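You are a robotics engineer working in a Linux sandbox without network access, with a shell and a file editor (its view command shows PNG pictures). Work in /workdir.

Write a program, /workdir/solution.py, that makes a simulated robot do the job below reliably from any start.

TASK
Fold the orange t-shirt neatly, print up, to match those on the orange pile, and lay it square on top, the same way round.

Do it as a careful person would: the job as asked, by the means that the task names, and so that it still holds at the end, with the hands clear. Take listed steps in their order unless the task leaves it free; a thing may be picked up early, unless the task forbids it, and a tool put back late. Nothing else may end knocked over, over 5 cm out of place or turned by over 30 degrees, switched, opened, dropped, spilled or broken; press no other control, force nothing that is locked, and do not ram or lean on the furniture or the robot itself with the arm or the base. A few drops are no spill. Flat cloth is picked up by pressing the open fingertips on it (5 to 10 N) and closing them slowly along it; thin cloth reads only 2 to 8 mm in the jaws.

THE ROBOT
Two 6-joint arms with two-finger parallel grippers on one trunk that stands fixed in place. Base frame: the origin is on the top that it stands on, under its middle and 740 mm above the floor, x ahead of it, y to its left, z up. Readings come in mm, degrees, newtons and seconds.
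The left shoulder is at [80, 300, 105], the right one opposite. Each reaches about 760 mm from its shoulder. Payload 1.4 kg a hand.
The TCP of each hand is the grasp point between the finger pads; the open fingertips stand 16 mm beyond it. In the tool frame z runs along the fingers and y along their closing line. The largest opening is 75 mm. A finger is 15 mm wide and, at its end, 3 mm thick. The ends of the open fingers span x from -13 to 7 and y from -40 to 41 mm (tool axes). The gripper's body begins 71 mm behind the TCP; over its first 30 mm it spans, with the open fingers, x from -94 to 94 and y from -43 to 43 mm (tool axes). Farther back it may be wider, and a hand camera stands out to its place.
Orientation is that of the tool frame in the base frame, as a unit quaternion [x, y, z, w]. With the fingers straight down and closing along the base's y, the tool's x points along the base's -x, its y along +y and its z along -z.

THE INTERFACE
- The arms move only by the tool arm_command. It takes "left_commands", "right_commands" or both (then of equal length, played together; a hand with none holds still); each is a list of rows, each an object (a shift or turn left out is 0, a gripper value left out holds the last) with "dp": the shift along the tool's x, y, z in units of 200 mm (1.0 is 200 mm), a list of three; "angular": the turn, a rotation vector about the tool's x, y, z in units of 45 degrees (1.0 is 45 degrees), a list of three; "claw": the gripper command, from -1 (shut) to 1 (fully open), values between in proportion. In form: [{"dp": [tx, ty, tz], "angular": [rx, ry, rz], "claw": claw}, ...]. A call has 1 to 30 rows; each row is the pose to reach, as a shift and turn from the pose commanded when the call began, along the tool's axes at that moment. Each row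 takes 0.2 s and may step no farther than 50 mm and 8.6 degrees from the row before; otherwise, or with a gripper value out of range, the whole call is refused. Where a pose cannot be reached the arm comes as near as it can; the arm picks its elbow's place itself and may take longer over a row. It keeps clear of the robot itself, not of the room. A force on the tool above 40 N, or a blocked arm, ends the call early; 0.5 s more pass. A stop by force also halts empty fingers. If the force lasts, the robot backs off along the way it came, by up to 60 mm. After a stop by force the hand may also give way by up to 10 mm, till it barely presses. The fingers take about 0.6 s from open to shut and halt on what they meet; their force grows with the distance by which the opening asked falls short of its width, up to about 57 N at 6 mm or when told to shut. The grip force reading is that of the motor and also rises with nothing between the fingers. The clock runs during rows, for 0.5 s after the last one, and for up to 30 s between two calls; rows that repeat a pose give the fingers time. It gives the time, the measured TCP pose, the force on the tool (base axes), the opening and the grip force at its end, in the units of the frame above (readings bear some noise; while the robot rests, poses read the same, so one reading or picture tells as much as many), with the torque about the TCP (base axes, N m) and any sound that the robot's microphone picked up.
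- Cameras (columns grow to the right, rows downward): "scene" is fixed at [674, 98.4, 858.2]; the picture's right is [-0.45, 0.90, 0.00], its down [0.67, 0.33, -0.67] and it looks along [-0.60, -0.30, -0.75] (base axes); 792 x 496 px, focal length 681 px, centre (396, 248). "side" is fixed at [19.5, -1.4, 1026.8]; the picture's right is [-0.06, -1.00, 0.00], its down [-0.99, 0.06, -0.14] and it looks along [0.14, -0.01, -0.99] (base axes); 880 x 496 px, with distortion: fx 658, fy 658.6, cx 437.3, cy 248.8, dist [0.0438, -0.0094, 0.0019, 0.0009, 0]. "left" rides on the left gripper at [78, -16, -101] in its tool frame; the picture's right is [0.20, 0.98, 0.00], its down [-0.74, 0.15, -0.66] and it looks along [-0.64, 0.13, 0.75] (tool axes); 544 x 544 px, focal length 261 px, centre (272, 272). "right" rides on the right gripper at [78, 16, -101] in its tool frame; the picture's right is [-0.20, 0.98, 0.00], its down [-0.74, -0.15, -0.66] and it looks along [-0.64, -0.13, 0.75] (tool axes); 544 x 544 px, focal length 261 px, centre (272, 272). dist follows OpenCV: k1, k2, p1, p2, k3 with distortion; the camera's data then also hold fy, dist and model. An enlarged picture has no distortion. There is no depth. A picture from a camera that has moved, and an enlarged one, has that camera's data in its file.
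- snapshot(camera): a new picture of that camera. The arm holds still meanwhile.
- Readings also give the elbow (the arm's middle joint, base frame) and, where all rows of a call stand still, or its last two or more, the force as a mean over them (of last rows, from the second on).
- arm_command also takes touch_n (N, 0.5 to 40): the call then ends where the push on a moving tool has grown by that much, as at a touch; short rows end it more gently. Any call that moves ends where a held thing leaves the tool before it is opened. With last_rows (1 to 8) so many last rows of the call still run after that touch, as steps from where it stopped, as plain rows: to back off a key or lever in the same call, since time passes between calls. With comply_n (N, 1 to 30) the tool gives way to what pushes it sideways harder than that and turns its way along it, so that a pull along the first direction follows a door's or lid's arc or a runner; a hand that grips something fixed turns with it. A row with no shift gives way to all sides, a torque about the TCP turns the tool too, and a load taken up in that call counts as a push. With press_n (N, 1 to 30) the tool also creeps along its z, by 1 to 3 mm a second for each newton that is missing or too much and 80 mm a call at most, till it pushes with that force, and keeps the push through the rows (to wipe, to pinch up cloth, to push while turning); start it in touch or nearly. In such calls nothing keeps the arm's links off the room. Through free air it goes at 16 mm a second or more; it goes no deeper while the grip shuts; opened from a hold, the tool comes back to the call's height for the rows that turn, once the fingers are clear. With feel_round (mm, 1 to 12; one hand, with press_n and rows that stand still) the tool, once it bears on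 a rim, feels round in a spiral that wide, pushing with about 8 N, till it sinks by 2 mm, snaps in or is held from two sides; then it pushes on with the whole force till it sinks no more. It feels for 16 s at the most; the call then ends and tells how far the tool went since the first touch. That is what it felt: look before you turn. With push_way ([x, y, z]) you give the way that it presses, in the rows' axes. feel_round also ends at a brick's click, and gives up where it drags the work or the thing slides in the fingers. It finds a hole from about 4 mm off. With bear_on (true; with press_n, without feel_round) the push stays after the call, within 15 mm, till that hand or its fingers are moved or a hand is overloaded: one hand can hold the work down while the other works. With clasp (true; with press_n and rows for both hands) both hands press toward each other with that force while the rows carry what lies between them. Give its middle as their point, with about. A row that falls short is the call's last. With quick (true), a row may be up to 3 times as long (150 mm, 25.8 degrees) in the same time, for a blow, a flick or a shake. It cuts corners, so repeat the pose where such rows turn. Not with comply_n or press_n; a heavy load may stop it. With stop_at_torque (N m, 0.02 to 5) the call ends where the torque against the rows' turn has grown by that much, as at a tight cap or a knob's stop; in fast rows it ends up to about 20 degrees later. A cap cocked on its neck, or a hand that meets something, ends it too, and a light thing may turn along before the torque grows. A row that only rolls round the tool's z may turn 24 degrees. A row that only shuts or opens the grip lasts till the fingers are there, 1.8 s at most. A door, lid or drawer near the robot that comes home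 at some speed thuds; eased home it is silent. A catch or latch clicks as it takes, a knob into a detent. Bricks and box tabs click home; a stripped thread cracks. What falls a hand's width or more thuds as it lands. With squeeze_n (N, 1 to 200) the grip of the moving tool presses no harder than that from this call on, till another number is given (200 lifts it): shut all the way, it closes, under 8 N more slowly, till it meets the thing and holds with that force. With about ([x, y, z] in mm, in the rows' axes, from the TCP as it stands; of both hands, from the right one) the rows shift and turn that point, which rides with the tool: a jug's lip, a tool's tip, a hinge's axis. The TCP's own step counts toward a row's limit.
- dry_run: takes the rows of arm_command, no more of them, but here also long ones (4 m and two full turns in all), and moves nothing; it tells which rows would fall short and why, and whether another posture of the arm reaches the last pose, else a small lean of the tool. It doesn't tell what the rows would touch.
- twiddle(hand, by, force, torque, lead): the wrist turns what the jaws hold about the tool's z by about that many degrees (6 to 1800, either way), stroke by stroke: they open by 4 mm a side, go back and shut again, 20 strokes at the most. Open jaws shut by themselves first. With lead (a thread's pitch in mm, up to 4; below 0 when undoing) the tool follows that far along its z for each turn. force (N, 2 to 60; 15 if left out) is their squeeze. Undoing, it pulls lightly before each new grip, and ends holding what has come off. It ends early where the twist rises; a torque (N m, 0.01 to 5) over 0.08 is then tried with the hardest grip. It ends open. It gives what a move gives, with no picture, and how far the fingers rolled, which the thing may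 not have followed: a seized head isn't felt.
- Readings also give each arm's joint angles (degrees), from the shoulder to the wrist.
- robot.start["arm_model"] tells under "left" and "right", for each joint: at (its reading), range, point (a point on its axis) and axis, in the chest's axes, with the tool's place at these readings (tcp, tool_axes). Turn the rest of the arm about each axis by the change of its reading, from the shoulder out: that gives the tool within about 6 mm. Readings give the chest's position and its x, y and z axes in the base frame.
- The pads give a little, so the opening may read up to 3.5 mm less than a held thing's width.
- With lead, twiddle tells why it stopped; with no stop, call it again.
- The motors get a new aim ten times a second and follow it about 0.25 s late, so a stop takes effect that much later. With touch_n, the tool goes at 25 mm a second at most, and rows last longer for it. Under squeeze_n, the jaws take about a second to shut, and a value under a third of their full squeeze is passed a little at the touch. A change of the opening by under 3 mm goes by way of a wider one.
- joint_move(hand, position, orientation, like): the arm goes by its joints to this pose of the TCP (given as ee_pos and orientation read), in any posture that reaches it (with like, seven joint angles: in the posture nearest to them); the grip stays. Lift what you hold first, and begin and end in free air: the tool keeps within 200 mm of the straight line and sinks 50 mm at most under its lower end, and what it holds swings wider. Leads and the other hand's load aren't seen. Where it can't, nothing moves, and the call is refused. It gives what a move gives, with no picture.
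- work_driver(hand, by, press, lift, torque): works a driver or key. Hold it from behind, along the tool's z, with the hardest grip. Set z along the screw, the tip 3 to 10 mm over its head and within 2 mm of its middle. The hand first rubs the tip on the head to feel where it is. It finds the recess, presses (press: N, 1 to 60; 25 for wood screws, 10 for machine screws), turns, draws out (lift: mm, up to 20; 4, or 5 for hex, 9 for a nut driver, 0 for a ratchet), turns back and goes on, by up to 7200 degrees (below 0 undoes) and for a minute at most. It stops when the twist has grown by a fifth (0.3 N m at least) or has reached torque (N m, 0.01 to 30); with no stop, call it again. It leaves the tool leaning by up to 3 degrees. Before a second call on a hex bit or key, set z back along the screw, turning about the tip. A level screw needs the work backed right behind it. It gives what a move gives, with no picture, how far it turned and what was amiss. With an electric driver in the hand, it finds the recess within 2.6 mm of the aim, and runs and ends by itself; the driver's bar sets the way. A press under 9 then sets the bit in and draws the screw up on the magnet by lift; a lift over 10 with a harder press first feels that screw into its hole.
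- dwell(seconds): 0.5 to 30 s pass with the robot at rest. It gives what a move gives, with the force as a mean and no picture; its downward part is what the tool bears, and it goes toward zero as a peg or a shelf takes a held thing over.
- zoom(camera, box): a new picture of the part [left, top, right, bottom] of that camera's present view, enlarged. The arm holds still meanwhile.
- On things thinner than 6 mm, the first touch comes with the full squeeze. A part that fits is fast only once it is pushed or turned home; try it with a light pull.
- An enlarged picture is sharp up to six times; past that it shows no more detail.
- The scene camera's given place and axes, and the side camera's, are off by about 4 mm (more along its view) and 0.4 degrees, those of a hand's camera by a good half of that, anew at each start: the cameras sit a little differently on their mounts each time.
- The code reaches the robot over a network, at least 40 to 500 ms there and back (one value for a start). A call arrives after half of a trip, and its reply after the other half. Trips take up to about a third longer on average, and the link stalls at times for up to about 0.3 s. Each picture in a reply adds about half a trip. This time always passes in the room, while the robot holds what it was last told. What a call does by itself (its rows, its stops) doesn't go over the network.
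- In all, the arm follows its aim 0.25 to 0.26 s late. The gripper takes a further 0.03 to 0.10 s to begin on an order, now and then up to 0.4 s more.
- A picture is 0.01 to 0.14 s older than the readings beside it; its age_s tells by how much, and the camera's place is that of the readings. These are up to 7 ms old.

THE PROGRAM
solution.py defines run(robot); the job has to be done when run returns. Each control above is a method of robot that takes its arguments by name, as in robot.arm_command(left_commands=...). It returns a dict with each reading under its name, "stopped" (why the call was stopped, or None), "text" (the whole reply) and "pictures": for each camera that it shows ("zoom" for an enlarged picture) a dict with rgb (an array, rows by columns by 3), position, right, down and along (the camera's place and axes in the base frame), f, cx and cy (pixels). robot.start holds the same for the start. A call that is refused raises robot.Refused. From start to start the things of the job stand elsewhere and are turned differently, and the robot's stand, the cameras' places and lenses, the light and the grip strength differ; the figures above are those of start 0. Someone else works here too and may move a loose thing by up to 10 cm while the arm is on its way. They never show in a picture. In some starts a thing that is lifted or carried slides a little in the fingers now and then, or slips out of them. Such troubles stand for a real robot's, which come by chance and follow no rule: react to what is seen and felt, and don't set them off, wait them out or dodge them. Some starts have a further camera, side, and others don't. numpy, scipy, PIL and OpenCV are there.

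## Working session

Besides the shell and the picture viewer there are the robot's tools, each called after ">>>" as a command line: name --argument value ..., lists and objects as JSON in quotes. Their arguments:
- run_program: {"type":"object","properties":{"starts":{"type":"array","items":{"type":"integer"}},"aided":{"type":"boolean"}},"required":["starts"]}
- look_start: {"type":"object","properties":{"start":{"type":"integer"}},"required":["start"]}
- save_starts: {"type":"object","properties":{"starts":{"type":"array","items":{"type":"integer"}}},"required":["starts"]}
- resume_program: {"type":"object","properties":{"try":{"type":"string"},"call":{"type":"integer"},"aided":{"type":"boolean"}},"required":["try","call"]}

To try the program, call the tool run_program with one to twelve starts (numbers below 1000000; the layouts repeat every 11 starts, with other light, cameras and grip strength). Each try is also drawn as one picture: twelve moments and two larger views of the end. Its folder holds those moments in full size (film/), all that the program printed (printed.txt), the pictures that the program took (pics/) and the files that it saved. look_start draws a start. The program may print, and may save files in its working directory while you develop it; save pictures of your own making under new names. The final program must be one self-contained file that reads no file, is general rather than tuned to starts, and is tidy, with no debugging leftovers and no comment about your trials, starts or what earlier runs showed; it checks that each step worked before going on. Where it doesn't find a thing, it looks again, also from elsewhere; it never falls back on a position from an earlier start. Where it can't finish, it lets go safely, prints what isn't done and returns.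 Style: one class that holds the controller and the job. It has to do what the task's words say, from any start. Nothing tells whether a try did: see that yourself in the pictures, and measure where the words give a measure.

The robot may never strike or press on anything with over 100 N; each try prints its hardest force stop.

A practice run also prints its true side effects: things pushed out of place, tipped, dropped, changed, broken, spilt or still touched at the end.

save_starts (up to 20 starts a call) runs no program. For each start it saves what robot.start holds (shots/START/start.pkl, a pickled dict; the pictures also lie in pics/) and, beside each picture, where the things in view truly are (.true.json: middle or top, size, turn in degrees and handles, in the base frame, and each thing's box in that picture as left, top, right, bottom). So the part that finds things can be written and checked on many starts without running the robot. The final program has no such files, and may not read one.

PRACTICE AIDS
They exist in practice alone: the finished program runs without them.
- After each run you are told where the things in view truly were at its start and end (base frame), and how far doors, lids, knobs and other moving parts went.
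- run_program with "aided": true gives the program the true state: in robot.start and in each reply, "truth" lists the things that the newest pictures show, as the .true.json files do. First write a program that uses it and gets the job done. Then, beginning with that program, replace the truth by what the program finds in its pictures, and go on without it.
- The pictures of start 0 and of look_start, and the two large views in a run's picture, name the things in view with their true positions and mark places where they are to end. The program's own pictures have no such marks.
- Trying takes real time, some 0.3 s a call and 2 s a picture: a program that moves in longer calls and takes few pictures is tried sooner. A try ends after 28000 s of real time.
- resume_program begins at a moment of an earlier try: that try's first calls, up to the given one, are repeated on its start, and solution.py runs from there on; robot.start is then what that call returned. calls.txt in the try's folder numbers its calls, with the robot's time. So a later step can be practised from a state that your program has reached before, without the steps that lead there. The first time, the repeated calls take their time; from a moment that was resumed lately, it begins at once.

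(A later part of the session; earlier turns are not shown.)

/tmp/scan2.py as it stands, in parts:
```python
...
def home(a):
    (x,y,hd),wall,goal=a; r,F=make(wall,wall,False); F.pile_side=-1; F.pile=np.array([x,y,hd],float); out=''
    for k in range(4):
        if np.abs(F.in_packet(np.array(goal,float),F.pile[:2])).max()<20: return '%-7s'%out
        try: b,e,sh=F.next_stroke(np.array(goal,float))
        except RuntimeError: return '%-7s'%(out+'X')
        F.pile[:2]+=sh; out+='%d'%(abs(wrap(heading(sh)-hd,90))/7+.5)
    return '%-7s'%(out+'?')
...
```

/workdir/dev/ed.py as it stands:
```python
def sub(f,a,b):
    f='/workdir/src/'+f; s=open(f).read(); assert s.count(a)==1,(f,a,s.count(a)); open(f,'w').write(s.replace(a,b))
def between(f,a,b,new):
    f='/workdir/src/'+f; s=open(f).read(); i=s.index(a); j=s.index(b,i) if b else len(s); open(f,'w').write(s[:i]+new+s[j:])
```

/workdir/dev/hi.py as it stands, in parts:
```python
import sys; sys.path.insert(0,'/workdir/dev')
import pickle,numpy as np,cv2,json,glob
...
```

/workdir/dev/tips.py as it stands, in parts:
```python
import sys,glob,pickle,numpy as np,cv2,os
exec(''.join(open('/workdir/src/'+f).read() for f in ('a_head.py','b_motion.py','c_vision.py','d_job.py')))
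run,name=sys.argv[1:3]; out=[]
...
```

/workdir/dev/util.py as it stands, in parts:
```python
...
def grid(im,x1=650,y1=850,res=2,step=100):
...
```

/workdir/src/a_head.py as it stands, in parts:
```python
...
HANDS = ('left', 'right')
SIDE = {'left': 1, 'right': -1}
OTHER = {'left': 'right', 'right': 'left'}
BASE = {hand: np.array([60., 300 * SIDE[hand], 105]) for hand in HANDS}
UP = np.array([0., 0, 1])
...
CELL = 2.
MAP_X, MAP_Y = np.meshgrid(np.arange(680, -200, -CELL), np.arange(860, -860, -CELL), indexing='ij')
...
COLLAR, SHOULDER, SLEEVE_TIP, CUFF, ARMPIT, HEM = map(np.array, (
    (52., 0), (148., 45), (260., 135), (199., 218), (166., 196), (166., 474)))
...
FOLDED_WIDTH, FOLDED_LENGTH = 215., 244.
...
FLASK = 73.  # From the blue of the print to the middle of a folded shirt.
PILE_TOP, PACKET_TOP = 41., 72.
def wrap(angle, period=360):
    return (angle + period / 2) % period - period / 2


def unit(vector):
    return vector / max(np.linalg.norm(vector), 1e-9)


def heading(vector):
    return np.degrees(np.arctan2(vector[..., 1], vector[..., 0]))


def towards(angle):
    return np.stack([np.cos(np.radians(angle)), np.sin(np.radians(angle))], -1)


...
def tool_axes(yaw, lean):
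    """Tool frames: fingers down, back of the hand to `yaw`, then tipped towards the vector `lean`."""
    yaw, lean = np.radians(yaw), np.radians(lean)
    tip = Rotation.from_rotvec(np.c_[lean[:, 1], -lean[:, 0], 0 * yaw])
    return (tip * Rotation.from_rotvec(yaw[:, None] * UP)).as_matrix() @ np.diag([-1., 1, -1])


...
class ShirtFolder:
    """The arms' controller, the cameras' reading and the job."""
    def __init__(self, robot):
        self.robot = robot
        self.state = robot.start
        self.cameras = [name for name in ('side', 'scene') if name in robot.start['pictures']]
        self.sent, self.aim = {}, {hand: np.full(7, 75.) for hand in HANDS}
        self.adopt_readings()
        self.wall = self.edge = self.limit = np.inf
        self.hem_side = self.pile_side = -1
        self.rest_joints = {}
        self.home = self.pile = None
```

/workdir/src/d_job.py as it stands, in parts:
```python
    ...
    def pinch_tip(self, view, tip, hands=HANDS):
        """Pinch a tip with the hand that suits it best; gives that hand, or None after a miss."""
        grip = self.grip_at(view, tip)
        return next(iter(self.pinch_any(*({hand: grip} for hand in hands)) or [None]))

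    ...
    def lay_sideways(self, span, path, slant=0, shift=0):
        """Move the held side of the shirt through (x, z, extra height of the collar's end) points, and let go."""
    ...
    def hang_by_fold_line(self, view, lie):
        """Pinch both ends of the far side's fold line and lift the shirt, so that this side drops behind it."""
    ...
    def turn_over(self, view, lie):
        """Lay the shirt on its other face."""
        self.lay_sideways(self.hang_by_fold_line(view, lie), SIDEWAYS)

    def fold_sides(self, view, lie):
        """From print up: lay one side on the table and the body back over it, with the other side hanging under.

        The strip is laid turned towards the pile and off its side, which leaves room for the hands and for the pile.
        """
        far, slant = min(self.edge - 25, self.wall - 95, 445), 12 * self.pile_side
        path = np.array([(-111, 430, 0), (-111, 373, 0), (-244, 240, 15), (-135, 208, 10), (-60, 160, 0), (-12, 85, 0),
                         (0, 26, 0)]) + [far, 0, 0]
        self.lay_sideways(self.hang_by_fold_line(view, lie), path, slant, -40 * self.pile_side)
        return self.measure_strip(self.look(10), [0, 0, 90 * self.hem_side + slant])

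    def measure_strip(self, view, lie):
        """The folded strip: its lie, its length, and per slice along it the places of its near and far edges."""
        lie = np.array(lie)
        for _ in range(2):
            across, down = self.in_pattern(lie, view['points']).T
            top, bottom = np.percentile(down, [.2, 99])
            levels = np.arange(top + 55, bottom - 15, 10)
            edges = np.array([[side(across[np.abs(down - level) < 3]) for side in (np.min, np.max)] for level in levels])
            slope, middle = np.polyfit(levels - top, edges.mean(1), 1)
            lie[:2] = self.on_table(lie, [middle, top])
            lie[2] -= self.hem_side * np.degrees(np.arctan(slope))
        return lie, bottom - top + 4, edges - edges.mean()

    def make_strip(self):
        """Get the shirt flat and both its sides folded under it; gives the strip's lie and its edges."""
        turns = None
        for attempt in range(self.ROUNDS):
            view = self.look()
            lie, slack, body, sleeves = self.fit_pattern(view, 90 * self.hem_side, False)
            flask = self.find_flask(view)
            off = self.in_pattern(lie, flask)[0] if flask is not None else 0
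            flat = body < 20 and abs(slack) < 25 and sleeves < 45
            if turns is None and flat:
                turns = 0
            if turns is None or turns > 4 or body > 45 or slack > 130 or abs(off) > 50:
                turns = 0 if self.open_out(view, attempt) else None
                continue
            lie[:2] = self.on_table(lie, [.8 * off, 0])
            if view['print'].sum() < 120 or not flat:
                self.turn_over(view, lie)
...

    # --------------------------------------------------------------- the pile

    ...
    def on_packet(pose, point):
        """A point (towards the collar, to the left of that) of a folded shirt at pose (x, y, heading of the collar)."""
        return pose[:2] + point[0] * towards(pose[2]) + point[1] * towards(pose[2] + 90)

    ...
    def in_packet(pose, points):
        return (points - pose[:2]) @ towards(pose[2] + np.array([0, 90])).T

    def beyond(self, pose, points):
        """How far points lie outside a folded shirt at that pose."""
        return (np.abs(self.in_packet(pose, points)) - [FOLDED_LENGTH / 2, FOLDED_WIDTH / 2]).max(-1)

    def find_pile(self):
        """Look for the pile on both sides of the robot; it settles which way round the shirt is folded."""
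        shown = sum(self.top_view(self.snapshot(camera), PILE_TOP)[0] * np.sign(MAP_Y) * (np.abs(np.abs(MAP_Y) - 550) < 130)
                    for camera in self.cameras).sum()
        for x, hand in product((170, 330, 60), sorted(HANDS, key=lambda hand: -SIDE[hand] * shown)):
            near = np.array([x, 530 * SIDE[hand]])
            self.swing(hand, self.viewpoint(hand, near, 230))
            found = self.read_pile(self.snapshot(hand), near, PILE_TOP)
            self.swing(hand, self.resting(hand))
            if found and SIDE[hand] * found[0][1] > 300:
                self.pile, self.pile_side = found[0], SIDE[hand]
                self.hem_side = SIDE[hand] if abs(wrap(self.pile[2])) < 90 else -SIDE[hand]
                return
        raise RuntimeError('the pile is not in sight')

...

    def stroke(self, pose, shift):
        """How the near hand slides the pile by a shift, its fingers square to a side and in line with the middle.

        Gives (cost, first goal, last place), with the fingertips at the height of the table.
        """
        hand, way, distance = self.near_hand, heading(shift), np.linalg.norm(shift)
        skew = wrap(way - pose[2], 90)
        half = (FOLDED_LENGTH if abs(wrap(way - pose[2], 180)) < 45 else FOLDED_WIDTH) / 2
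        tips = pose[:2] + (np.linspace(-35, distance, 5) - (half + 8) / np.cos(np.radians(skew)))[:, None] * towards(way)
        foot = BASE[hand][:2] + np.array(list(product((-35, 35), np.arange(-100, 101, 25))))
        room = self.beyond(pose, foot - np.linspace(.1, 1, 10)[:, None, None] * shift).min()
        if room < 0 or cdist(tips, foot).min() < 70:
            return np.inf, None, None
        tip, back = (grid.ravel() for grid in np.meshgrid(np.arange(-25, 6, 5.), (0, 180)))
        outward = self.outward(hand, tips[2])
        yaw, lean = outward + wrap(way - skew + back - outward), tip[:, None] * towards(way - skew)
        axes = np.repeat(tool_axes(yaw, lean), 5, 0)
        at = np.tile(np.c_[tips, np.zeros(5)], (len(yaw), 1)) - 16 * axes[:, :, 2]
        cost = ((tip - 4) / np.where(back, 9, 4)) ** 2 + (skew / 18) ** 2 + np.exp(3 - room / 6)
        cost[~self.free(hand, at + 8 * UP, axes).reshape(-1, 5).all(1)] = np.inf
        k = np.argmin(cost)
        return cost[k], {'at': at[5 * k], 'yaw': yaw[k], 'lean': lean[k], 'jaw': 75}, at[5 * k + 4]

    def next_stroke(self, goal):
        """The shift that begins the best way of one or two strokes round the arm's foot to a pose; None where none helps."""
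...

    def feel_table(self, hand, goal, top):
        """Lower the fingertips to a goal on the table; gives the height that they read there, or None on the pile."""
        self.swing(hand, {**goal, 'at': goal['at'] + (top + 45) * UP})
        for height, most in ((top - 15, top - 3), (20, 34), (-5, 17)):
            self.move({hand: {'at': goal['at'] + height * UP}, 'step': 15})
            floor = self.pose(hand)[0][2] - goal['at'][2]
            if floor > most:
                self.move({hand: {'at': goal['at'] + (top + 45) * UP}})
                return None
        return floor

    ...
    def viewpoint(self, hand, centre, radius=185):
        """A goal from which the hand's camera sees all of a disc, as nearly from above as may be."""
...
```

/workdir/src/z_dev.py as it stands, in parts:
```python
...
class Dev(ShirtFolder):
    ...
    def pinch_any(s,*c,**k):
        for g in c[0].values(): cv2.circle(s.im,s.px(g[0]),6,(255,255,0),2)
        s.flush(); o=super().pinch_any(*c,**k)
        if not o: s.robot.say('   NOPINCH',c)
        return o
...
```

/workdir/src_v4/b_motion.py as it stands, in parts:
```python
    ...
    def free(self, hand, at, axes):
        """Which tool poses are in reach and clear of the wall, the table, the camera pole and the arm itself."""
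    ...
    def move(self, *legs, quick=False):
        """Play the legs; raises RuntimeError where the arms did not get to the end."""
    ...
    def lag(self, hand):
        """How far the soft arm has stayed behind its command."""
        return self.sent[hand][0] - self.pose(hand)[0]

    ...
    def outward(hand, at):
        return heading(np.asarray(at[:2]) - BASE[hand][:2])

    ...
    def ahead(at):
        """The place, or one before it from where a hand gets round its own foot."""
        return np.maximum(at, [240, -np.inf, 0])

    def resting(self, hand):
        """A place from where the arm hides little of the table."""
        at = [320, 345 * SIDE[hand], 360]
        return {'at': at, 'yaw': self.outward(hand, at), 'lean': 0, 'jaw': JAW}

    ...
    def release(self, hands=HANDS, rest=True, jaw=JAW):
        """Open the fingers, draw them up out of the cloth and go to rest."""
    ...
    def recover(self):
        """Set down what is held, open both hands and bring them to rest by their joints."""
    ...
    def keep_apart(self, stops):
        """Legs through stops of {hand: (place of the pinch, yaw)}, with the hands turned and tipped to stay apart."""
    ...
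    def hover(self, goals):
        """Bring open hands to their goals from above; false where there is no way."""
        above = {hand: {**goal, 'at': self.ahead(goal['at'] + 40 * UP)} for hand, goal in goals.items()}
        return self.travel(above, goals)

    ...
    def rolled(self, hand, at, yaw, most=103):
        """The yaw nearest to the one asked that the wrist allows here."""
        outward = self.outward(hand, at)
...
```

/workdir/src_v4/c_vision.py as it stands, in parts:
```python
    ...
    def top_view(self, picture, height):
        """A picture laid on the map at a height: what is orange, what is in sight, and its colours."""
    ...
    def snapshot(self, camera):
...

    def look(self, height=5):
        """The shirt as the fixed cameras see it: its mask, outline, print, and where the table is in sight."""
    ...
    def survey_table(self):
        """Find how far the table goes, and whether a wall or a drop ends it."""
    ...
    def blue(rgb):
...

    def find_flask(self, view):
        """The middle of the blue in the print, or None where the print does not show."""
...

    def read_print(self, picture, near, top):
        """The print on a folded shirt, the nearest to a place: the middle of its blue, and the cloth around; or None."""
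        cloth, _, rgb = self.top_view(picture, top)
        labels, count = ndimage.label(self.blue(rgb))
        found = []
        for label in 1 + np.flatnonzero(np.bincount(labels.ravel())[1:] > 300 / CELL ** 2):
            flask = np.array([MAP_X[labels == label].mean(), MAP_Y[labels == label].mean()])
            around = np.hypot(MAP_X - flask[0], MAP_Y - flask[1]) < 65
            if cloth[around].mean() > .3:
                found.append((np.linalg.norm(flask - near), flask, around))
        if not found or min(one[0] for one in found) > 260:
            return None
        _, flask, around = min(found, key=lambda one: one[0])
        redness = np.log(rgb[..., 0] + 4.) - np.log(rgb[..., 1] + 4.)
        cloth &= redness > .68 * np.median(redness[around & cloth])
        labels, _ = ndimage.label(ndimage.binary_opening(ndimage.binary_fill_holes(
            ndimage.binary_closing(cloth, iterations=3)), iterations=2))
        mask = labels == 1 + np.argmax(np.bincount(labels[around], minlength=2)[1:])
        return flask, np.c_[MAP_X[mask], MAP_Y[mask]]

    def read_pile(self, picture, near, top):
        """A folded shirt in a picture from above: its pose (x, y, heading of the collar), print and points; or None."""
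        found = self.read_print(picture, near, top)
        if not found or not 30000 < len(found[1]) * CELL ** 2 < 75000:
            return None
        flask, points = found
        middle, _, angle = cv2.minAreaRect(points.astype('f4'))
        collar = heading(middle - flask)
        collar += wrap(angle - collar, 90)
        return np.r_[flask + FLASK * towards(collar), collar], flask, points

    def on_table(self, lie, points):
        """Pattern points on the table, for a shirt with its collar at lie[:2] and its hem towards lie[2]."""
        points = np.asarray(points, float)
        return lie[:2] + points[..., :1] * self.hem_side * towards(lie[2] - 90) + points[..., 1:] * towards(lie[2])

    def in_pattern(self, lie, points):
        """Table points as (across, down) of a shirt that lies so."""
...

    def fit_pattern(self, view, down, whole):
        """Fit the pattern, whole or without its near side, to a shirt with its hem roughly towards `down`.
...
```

View /workdir/v/m.jpg

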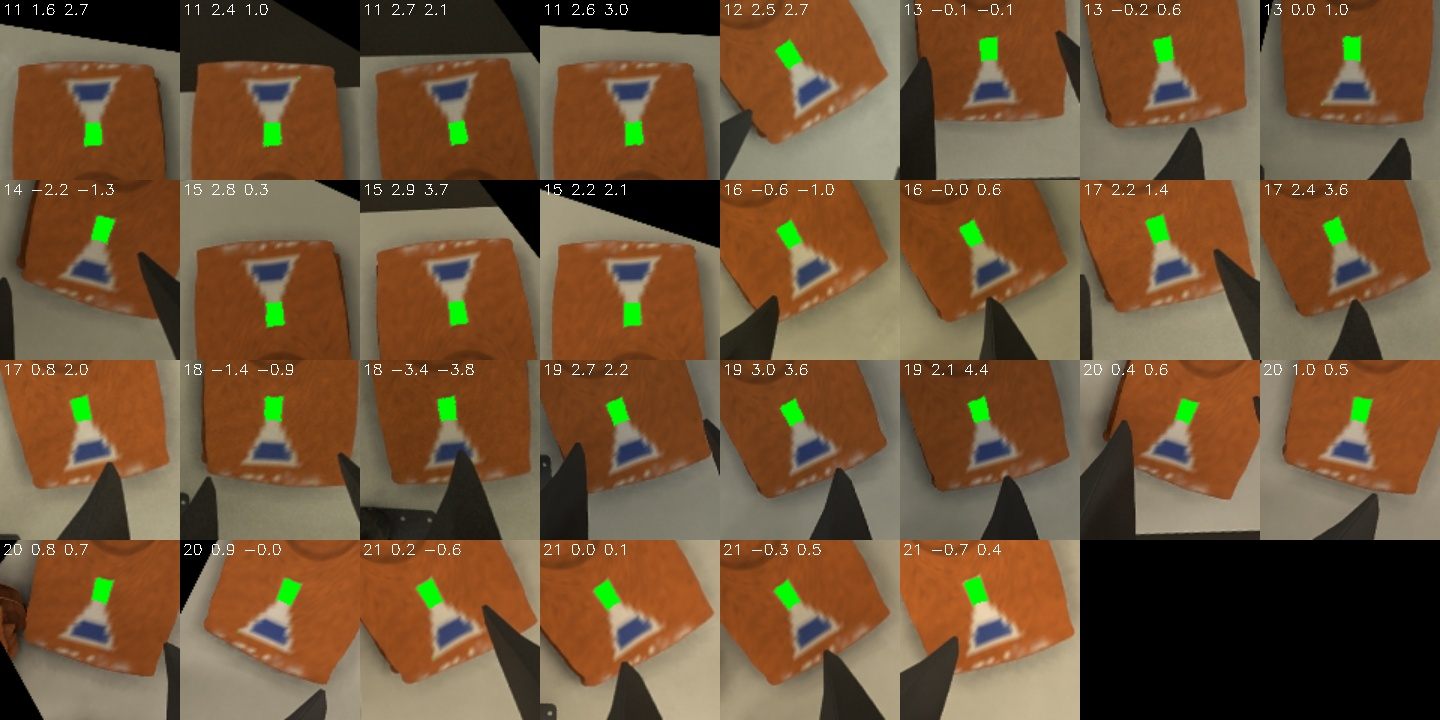

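```bash
cd /workdir; cat > /tmp/e5.py <<'EOF'
import sys; sys.path.insert(0,'/workdir/dev')
from ed import *
between('c_vision.py','    def read_print','    def on_table','''    def read_print(self, picture, near, top):
        """The printed flask nearest to a place: the middle of its blue, the heading of its neck, and the cloth around.

        The heading is None where the neck is hidden, and all is None where no print shows.
        """
        cloth, _, rgb = self.top_view(picture, top)
        labels, _ = ndimage.label(self.blue(rgb))
        found = []
        for label in 1 + np.flatnonzero(np.bincount(labels.ravel())[1:] > 300 / CELL ** 2):
            flask = np.array([MAP_X[labels == label].mean(), MAP_Y[labels == label].mean()])
            distance = np.hypot(MAP_X - flask[0], MAP_Y - flask[1])
            if cloth[distance < 65].mean() > .3 and np.linalg.norm(flask - near) < 260:
                found.append((flask, distance))
        if not found:
            return None, None, None
        flask, distance = min(found, key=lambda one: np.linalg.norm(one[0] - near))
        around = cloth & (distance < 80)

        def part_at(mask, where):
            labels, _ = ndimage.label(mask)
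            return labels == 1 + np.argmax(np.bincount(labels[where], minlength=2)[1:])

        ink = part_at(~cloth & (distance < 75) & (rgb[..., 2] > 1.8 * np.median(rgb[around][:, 2])), distance < 12)
        neck = ink & (distance > 50)
        neck = np.c_[MAP_X[neck], MAP_Y[neck]] - flask
        collar = None
        if len(neck) > 40:
            alike = np.abs(wrap(heading(neck)[:, None] - heading(neck))) < 20
            collar = heading(neck[alike[np.argmax(alike.sum(1))]].mean(0))
        redness = np.log(rgb[..., 0] + 4.) - np.log(rgb[..., 1] + 4.)
        cloth &= redness > .68 * np.median(redness[around])
        cloth = part_at(ndimage.binary_opening(ndimage.binary_fill_holes(
            ndimage.binary_closing(cloth, iterations=3)), iterations=2), around)
        return flask, collar, np.c_[MAP_X[cloth], MAP_Y[cloth]]

''')
between('d_job.py','    def fold_sides','    # --------------------------------------------------------------- the pile','''    def fold_sides(self, view, lie):
        """From print up: lay one side on the table and the body back over it, with the other side hanging under.

        The strip is laid turned towards the pile and off its side, which leaves room for the hands and for the pile.
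        """
        far, wider = min(self.edge - 25, self.wall - 95, 445), self.wider
        path = np.array([(-111 - wider, 430, 0), (-111 - wider, 373, 0), (-244, 240 + wider, 15), (-135, 208 + wider, 10),
                         (-60, 160 + wider, 0), (-12, 85, 0), (0, 26, 0)]) + [far, 0, 0]
        self.lay_sideways(self.hang_by_fold_line(view, lie), path, 12 * self.pile_side, -40 * self.pile_side)

    def measure_strip(self, view):
        """The folded strip: its lie and length, its near and far edges slice by slice, and how far its print is off centre."""
        lie = np.array([0., 0, 90 * self.hem_side + 12 * self.pile_side])
        for _ in range(2):
            across, down = self.in_pattern(lie, view['points']).T
            top, bottom = np.percentile(down, [.2, 99])
            if bottom - top < 330:
                raise RuntimeError('the sides did not fold under')
            levels = np.arange(top + 55, bottom - 15, 10)
            edges = np.array([[side(across[np.abs(down - level) < 3]) for side in (np.min, np.max)] for level in levels])
            slope, middle = np.polyfit(levels - top, edges.mean(1), 1)
            lie[:2] = self.on_table(lie, [middle, top])
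            lie[2] -= self.hem_side * np.degrees(np.arctan(slope))
        flask = self.find_flask(view)
        return {'lie': lie, 'length': bottom - top + 4, 'edges': edges - edges.mean(),
                'off': np.inf if flask is None else self.in_pattern(lie, flask)[0]}

    @staticmethod
    def neat(strip):
        widths, edges = np.ptp(strip['edges'], axis=1), strip['edges']
        return (strip['length'] > HEM[1] - 30 and abs(strip['off']) < 20 and np.abs(widths - FOLDED_WIDTH).max() < 25
                and ((edges - np.median(edges, 0)) * [-1, 1]).max() < 14)

    def make_strip(self):
        """Get the shirt flat and both its sides folded under it; gives the strip, or None."""
        turns = None
        for attempt in range(14):
            view = self.look()
            lie, slack, body, sleeves = self.fit_pattern(view, 90 * self.hem_side, False)
            flask = self.find_flask(view)
            off = self.in_pattern(lie, flask)[0] if flask is not None else 0
            flat = body < 20 and abs(slack) < 25 and sleeves < 45
            if turns is None and flat:
                turns = 0
            if turns is None or turns > 4 or body > 45 or slack > 130 or abs(off) > 50:
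                turns = 0 if self.attempt(self.open_out, view, attempt) else None
                continue
            lie[:2] = self.on_table(lie, [.8 * off, 0])
            turns += 1
            if view['print'].sum() < 120 or not flat:
                self.attempt(self.turn_over, view, lie)
            elif strip := self.attempt(self.fold_strip, view, lie):
                return strip
        return None

    def fold_strip(self, view, lie):
        """Fold the sides under and give the strip; one that is not neat is opened again, to be folded to a better width."""
        self.fold_sides(view, lie)
        view = self.look(10)
        strip = self.measure_strip(view)
        if self.neat(strip):
            return strip
        near, far = np.median(strip['edges'], 0)
        self.wider = np.clip(self.wider + .6 * (FOLDED_WIDTH - far + near), -20, 25)
        self.turn_over(view, np.r_[self.on_table(strip['lie'], [far - 16 - FOLDED_WIDTH / 2, 0]), strip['lie'][2]])
        return None

''')
between('d_job.py','    def find_pile','    def stroke','''    def viewpoint(self, hand, centre, radius):
        """A goal from which the hand's camera sees a disc past the fingers, as nearly from above as may be."""
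        picture = self.robot.start['pictures'][hand]
        at, axes = (np.array(self.robot.start[hand + '_ee_pos']),
                    Rotation.from_quat(self.robot.start[hand + '_orientation']).as_matrix())
        mount = axes.T @ (picture['position'] - at)
        optics = axes.T @ np.array([picture[axis] for axis in ('right', 'down', 'along')]).T
        swing, reach, z, roll, tip, nod = (grid.ravel() for grid in np.meshgrid(
            self.outward(hand, centre) + np.arange(-45, 46, 15), np.arange(170, 421, 50), np.arange(220, 381, 40),
            np.arange(-100, 101, 25), np.arange(5, 56, 10), (0, -15, -30)))
        at = np.c_[BASE[hand][:2] + reach[:, None] * towards(swing), z]
        yaw = swing + roll
        lean = tip[:, None] * towards(swing) + nod[:, None] * towards(yaw)
        axes = tool_axes(yaw, lean)
        rim = np.c_[centre + radius * towards(np.arange(0, 360, 30)), np.full(12, 45)]
        eye = at + axes @ mount
        ray = (rim - eye[:, None]) @ (axes @ optics)
        column, row = (ray[..., k] / np.maximum(ray[..., 2], 1) * picture['f'] for k in (0, 1))
        outside = np.maximum.reduce([np.abs(column) - picture['cx'] + 15, -row - picture['cy'] + 15, row + 25]).max(1)
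        cost = 5 * np.maximum(outside, 0) + np.linalg.norm(eye[:, :2] - centre, axis=1) + .3 * z
        k = np.argmin(np.where(self.free(hand, at, axes), cost, np.inf))
        return {'at': at[k], 'yaw': yaw[k], 'lean': lean[k], 'jaw': 75}

    def overlook(self, hand, near, top, radius=185):
        """The folded shirt near a place, from above: its pose and its points as (towards the collar, left); or None."""
        self.swing(hand, self.viewpoint(hand, near, radius))
        flask, collar, points = self.read_print(self.snapshot(hand), near, top)
        if collar is None:
            return None
        pose = np.r_[flask + FLASK * towards(collar), collar]
        return pose, self.in_packet(pose, points)

    def find_pile(self):
        """Look for the pile on both sides of the robot; it settles which way round the shirt is folded."""
        shown = sum(self.top_view(self.snapshot(camera), PILE_TOP)[0] * np.sign(MAP_Y) * (np.abs(np.abs(MAP_Y) - 550) < 130)
                    for camera in self.cameras).sum()
        for x, hand in product((170, 330, 60), sorted(HANDS, key=lambda hand: -SIDE[hand] * shown)):
            found = self.overlook(hand, np.array([x, 530 * SIDE[hand]]), PILE_TOP, 230)
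            self.swing(hand, self.resting(hand))
            if found and SIDE[hand] * found[0][1] > 300:
                self.pile, self.pile_side = found[0], SIDE[hand]
                self.hem_side = SIDE[hand] if abs(wrap(self.pile[2])) < 90 else -SIDE[hand]
                return True
        return False

    def locate_top(self, top):
        """The pile's uppermost shirt, as overlook gives it. Its print is also read from close by, where tilt does not tell."""
        hand, near, found = self.near_hand, self.pile[:2], None
        for radius, aside in ((185, 0), (215, 0), (250, 60), (250, -60)):
            found = self.overlook(hand, near + [aside, 0], top, radius) or found
            if found and np.linalg.norm(found[0][:2] - near) < 45:
                break
            near = found[0][:2] if found else near
        if not found:
            raise RuntimeError('the print on the pile does not show')
        flask = self.on_packet(found[0], (-FLASK, 0))
        yaw = self.outward(hand, flask)
        self.swing(hand, {'at': np.r_[flask + 30 * towards(yaw), top + 60], 'yaw': yaw, 'lean': 0, 'jaw': 75})
        close = self.read_print(self.snapshot(hand), flask, top)[0]
        if close is not None and np.linalg.norm(close - flask) < 55:
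            found[0][:2] += close - flask
        return found

    def locate_pile(self):
        """Update the pile's pose; gives the points of all that is orange there."""
        seen, points = self.locate_top(self.top)
        collar = self.pile[2] + wrap(seen[2] - self.offset[2] - self.pile[2])
        self.pile = np.r_[self.on_packet(np.r_[seen[:2], collar], -self.offset), collar]
        return self.on_packet(seen, points.T[..., None])

''')
sub('d_job.py',"""        room = self.beyond(pose, foot - np.linspace(.1, 1, 10)[:, None, None] * shift).min()
        if room < 0 or cdist(tips, foot).min() < 70:
""","""        room = self.beyond(pose, foot - np.linspace(0, 1, 11)[:, None, None] * shift).min(1)
        room = room.min() + max(25 - room[0], 0)
        if room < 0 or cdist(tips, foot).min() < 70 or cdist(tips, BASE[hand][None, :2]).min() < 160:
""")
between('d_job.py','    def feel_table','',open('/tmp/tail.txt').read() if False else '''    def feel_table(self, hand, goal):
        """Lower the fingertips to a goal on the table; gives the height that they read there, or None on the pile."""
        above = goal['at'] + (self.top + 45) * UP
        self.swing(hand, {**goal, 'at': above})
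        for height in sorted({self.top - 20, PILE_TOP - 20, 0}, reverse=True):
            self.move({hand: {'at': goal['at'] + height * UP}, 'step': 15})
            if self.lag(hand)[2] < -18:
                self.move({hand: {'at': above}})
                return None
        self.move({hand: {'by': -14 * UP}})
        return self.pose(hand)[0][2] - goal['at'][2]

    def push(self, begin, end):
        """Push the pile's lowest shirt along, with the open fingertips just clear of the table, where they would jam."""
        hand, way = self.near_hand, unit(end - begin['at'])
        for back in (0, 25):
            start = begin['at'] - back * way
            floor = self.feel_table(hand, {**begin, 'at': start})
            if floor is not None:
                break
        else:
            raise RuntimeError('the fingers came down on the pile')
        height = floor + 10
        self.move({hand: {'at': start + height * UP}})
        for at in np.linspace(start, end + 8 * way, 2 + int(np.linalg.norm(end - start) / 45))[1:]:
            self.move({hand: {'at': at + height * UP}, 'step': 15})
            jammed = self.lag(hand) @ way > 28
            height += 3 if jammed else .6 * (floor + 6 + at[2] - self.pose(hand)[0][2])
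        self.move({hand: {'by': 5 * UP - 35 * way}}, {hand: {'by': (self.top + 35) * UP}})

    def slide_pile(self, goal):
        """Slide the pile as near to a pose as strokes bring it; gives its points as last seen."""
        points = self.locate_pile() if self.unsure else None
        for _ in range(6):
            shift = self.next_stroke(goal)
            if shift is None:
                break
            _, begin, end = self.stroke(np.r_[self.pile[:2], goal[2]], shift)
            left = shift * (.45 if np.linalg.norm(shift) > 215 else 0)  # A long way is checked midway.
            self.unsure = True
            self.push(begin, end - np.r_[left, 0])
            self.pile = np.r_[self.pile[:2] + shift - left, goal[2]]
            points = self.locate_pile()
        self.unsure = False
        self.swing(self.near_hand, self.resting(self.near_hand))
        return points

    def fetch_pile(self, strip):
        """Slide the pile up to the strip, where both hands reach it."""
        self.locate_pile()
        if self.home is None:
            self.home = self.pile
        edges = strip['edges']
        cloth = self.on_table(strip['lie'], list(product(np.linspace(edges.min(), edges.max(), 9), np.linspace(0, HEM[1] + 5, 9))))
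        x = 312 + .55 * max(-self.pile_side * wrap(self.home[2], 180), 0)
        places = [np.array([x, self.pile_side * y, self.home[2]]) for y in range(300, 421, 5)]
        self.slide_pile(next((place for place in places if self.beyond(place, cloth).min() > 30), places[-1]))

    def return_pile(self):
        """Slide the pile back to where it stood; true where it is there."""
        self.slide_pile(self.home)
        return np.linalg.norm(self.pile[:2] - self.home[:2]) < 35

    # ----------------------------------------------------------------- stacking

    def lay_on_pile(self, begin, grips, target, height):
        """Lift the shirt by its fold, which the hands hold at `begin`, and lay it at a pose on the pile, collar first.

        `begin` is the fold's middle and the heading of the collar; `grips` gives each hand's place along the fold.
        """
        yaws = {hand: self.aim[hand][3] - begin[2] for hand in HANDS}
        target = np.r_[target[:2], begin[2] + wrap(target[2] - begin[2])]

        def stop(fold, z):
            tips = {hand: np.r_[self.on_packet(fold, (0, grips[hand])), z] for hand in HANDS}
            return {hand: (tip, self.rolled(hand, tip, yaws[hand] + fold[2])) for hand, tip in tips.items()}

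        def fold_at(back):
            return np.r_[self.on_packet(target, (back + 12 - FOLDED_LENGTH / 2, 0)), target[2]]

        arc = ((215, 258), (215, 225), (180, 197), (137, 162), (90, 120), (45, 73), (0, 24))
        laying = [stop(fold_at(back), PILE_TOP + z) for back, z in arc]
        if height:
            lifting = laying[:0:-1]
        else:
            lifting = [stop(begin, z) for z in (100, 150, 200, 250)]
            lifting += [stop(begin + k * (fold_at(215) - begin), PILE_TOP + 266) for k in np.arange(0, 1, .1)]
        legs = self.keep_apart(lifting + laying)
        for part in (legs[:-7], legs[-7:-3], legs[-3:], legs[-1:]):
            lags = {hand: .7 * self.lag(hand) for hand in HANDS}
            self.move(*({**{hand: {**leg[hand], 'at': leg[hand]['at'] + lags[hand]} for hand in HANDS}, 'step': 25}
                        for leg in part))
            self.stage('lay%d' % len(part), self.pile)
            if not all(map(self.holds, HANDS)):
                raise RuntimeError('the shirt slipped from a hand')
        self.release(jaw=28)
        return fold_at(0), legs[-1]

    def stack(self, strip):
        """Fold the strip in half onto the pile, and lay it again where it is off; true where it lies square."""
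        self.fetch_pile(strip)
        strip = self.measure_strip(self.look(10))
        if not self.neat(strip):
            raise RuntimeError('the folded sides have come open')
        lie, fold = strip['lie'], FOLDED_LENGTH + 6
        ends = self.on_table(lie, np.c_[strip['edges'][18:22].mean(0) + [14, -14], [fold, fold]])
        spots = dict(zip((OTHER[self.near_hand], self.near_hand), ends[np.argsort(ends[:, 0])]))
        if not self.pinch_any({hand: (spot, lie[2] + 90) for hand, spot in spots.items()}, play=10, through=True):
            raise RuntimeError('the middle could not be pinched')
        begin = np.r_[ends.mean(0), lie[2] + 180]
        grips = {hand: 1.03 * self.in_packet(begin, spot)[1] for hand, spot in spots.items()}
        half = [FOLDED_LENGTH / 2, np.ptp(strip['edges'], axis=1).mean() / 2]
        corners = np.array(list(product((-1, 1), (-1, 1)))) * half - [0, self.hem_side * strip['off']]
        target, height = self.pile.copy(), 0
        for again in (True, True, False):
            begin, goals = self.lay_on_pile(begin, grips, target, height)
            seen, points = self.locate_top(PACKET_TOP)
            self.swing(self.near_hand, self.resting(self.near_hand))
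            laid = self.in_packet(self.pile, self.on_packet(seen, corners.T[..., None]))
            off = np.abs(np.r_[laid.min(0), laid.max(0)] - np.outer([-1, 1], [FOLDED_LENGTH / 2, FOLDED_WIDTH / 2]).ravel()).max()
            over = np.percentile(self.beyond(self.pile, self.on_packet(seen, points.T[..., None])), 99.7)
            self.top, self.offset = PACKET_TOP, np.r_[self.in_packet(self.pile, seen[:2]), wrap(seen[2] - self.pile[2])]
            self.note('laid', self.offset, laid.mean(0), off, over)
            if max(off, over - 4) < self.RELAY or not again or max(off, over) > 70:
                break
            target -= .85 * np.r_[self.on_packet(self.pile, laid.mean(0)) - self.pile[:2], self.offset[2]]
            height = PILE_TOP
            self.pinch_fold(goals)
        return max(off, over) < 25

    RELAY = 17

    def pinch_fold(self, goals):
        """Take the folded shirt on the pile again where the hands let go of it."""
        if not self.hover({hand: {**goal, 'at': goal['at'] + 60 * UP, 'jaw': 36} for hand, goal in goals.items()}):
            raise RuntimeError('the hands cannot get back to the fold')
        self.move({hand: {'at': goal['at'] + 20 * UP} for hand, goal in goals.items()})
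        self.move({**{hand: {'at': goal['at'] + .7 * self.lag(hand) - 22 * UP} for hand, goal in goals.items()}, 'step': 15},
                  {**{hand: {'jaw': 0} for hand in HANDS}, 'rows': 5, 'slowly': True}, {'left': {}, 'right': {}, 'rows': 3})
        if not all(map(self.holds, HANDS)):
            raise RuntimeError('the fold could not be pinched')

    def clear_pile(self):
        """Take the shirt off the pile, or from beside it, and set it down in the middle of the table."""
        view = self.look()
        away = self.beyond(self.pile, view['points'])
        if away.max() > 90:
            hand = self.pinch_tip(view, view['points'][np.argmax(away)])
        else:
            grips = ({self.near_hand: (self.pile[:2], self.pile[2] + turn)} for turn in (0, 90))
            hand = self.pinch_any(*grips, height=PILE_TOP + 10) and self.near_hand
        if not hand:
            return False
        for at in (np.r_[self.aim[hand][:2], 250], [290, 120 * self.pile_side, 560], [300, -60 * self.pile_side, 560],
                   [300, -60 * self.pile_side, 110]):
            self.move({hand: {'at': self.ahead(at), 'yaw': self.outward(hand, self.ahead(at)), 'lean': 0}})
        self.release([hand])
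        self.top, self.offset, self.unsure = PILE_TOP, np.zeros(3), True
        return True

    # ------------------------------------------------------------------ the job

    def stage(self, *a):
        pass

    note = stage

    def attempt(self, step, *arguments):
        """A step's result; where it goes wrong, the hands let go and return to rest, and the result is None."""
        try:
            return step(*arguments)
        except (RuntimeError, self.robot.Refused) as trouble:
            print('Trouble:', trouble)
            self.recover()
            return None

    def job(self):
        """Fold and stack the shirt, afresh where it does not come out right; gives what is left undone."""
        self.move({hand: self.resting(hand) for hand in HANDS})
        self.rest_joints = {hand: self.state[hand + '_joint angles'] for hand in HANDS}
        self.survey_table()
        if not any(self.attempt(self.find_pile) for _ in range(2)):
            return 'the pile was not found, so the shirt is not folded'
        for tries_left in range(self.TRIES - 1, -1, -1):
            strip = self.make_strip()
            if not strip:
                return 'the shirt could not be folded neatly and is not on the pile'
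            square = self.attempt(self.stack, strip)
            if not square and tries_left:
                any(self.attempt(self.clear_pile) for _ in range(3))
            if self.home is not None and not any(self.attempt(self.return_pile) for _ in range(3)):
                return 'the pile is not back in its place' + ('' if square else ', and the shirt is not square on it')
            if square:
                return None
        return 'the shirt does not lie square on the pile'

    TRIES = 4

    def run(self):
        try:
            undone = self.job()
        except (RuntimeError, self.robot.Refused) as trouble:
            undone = f'the work was broken off: {trouble}'
            with suppress(RuntimeError, self.robot.Refused):
                self.recover()
        print(f'Not done: {undone}.' if undone else 'The shirt lies folded on its pile.')


def run(robot):
    ShirtFolder(robot).run()
''')
sub('a_head.py',"        self.home = self.pile = None\n","""        self.wider = 0  # What is added to the strip's width, as learnt from a fold that failed.
        self.home = self.pile = None
        self.top, self.offset, self.unsure = PILE_TOP, np.zeros(3), False  # The pile's height; its top print's pose on it.
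""")
EOF
python3 /tmp/e5.py; grep -n "def \|hem_side \* strip" src/d_job.py | tail -32
```

```text
189:    def measure_strip(self, view):
207:    def neat(strip):
212:    def make_strip(self):
234:    def fold_strip(self, view, lie):
249:    def near_hand(self):
253:    def on_packet(pose, point):
258:    def in_packet(pose, points):
261:    def beyond(self, pose, points):
265:    def viewpoint(self, hand, centre, radius):
288:    def overlook(self, hand, near, top, radius=185):
297:    def find_pile(self):
310:    def locate_top(self, top):
328:    def locate_pile(self):
335:    def stroke(self, pose, shift):
359:    def next_stroke(self, goal):
380:    def feel_table(self, hand, goal):
392:    def push(self, begin, end):
410:    def slide_pile(self, goal):
427:    def fetch_pile(self, strip):
438:    def return_pile(self):
445:    def lay_on_pile(self, begin, grips, target, height):
453:        def stop(fold, z):
457:        def fold_at(back):
478:    def stack(self, strip):
492:        corners = np.array(list(product((-1, 1), (-1, 1)))) * half - [0, self.hem_side * strip['off']]
512:    def pinch_fold(self, goals):
522:    def clear_pile(self):
542:    def stage(self, *a):
547:    def attempt(self, step, *arguments):
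556:    def job(self):
578:    def run(self):
588:def run(robot):
```

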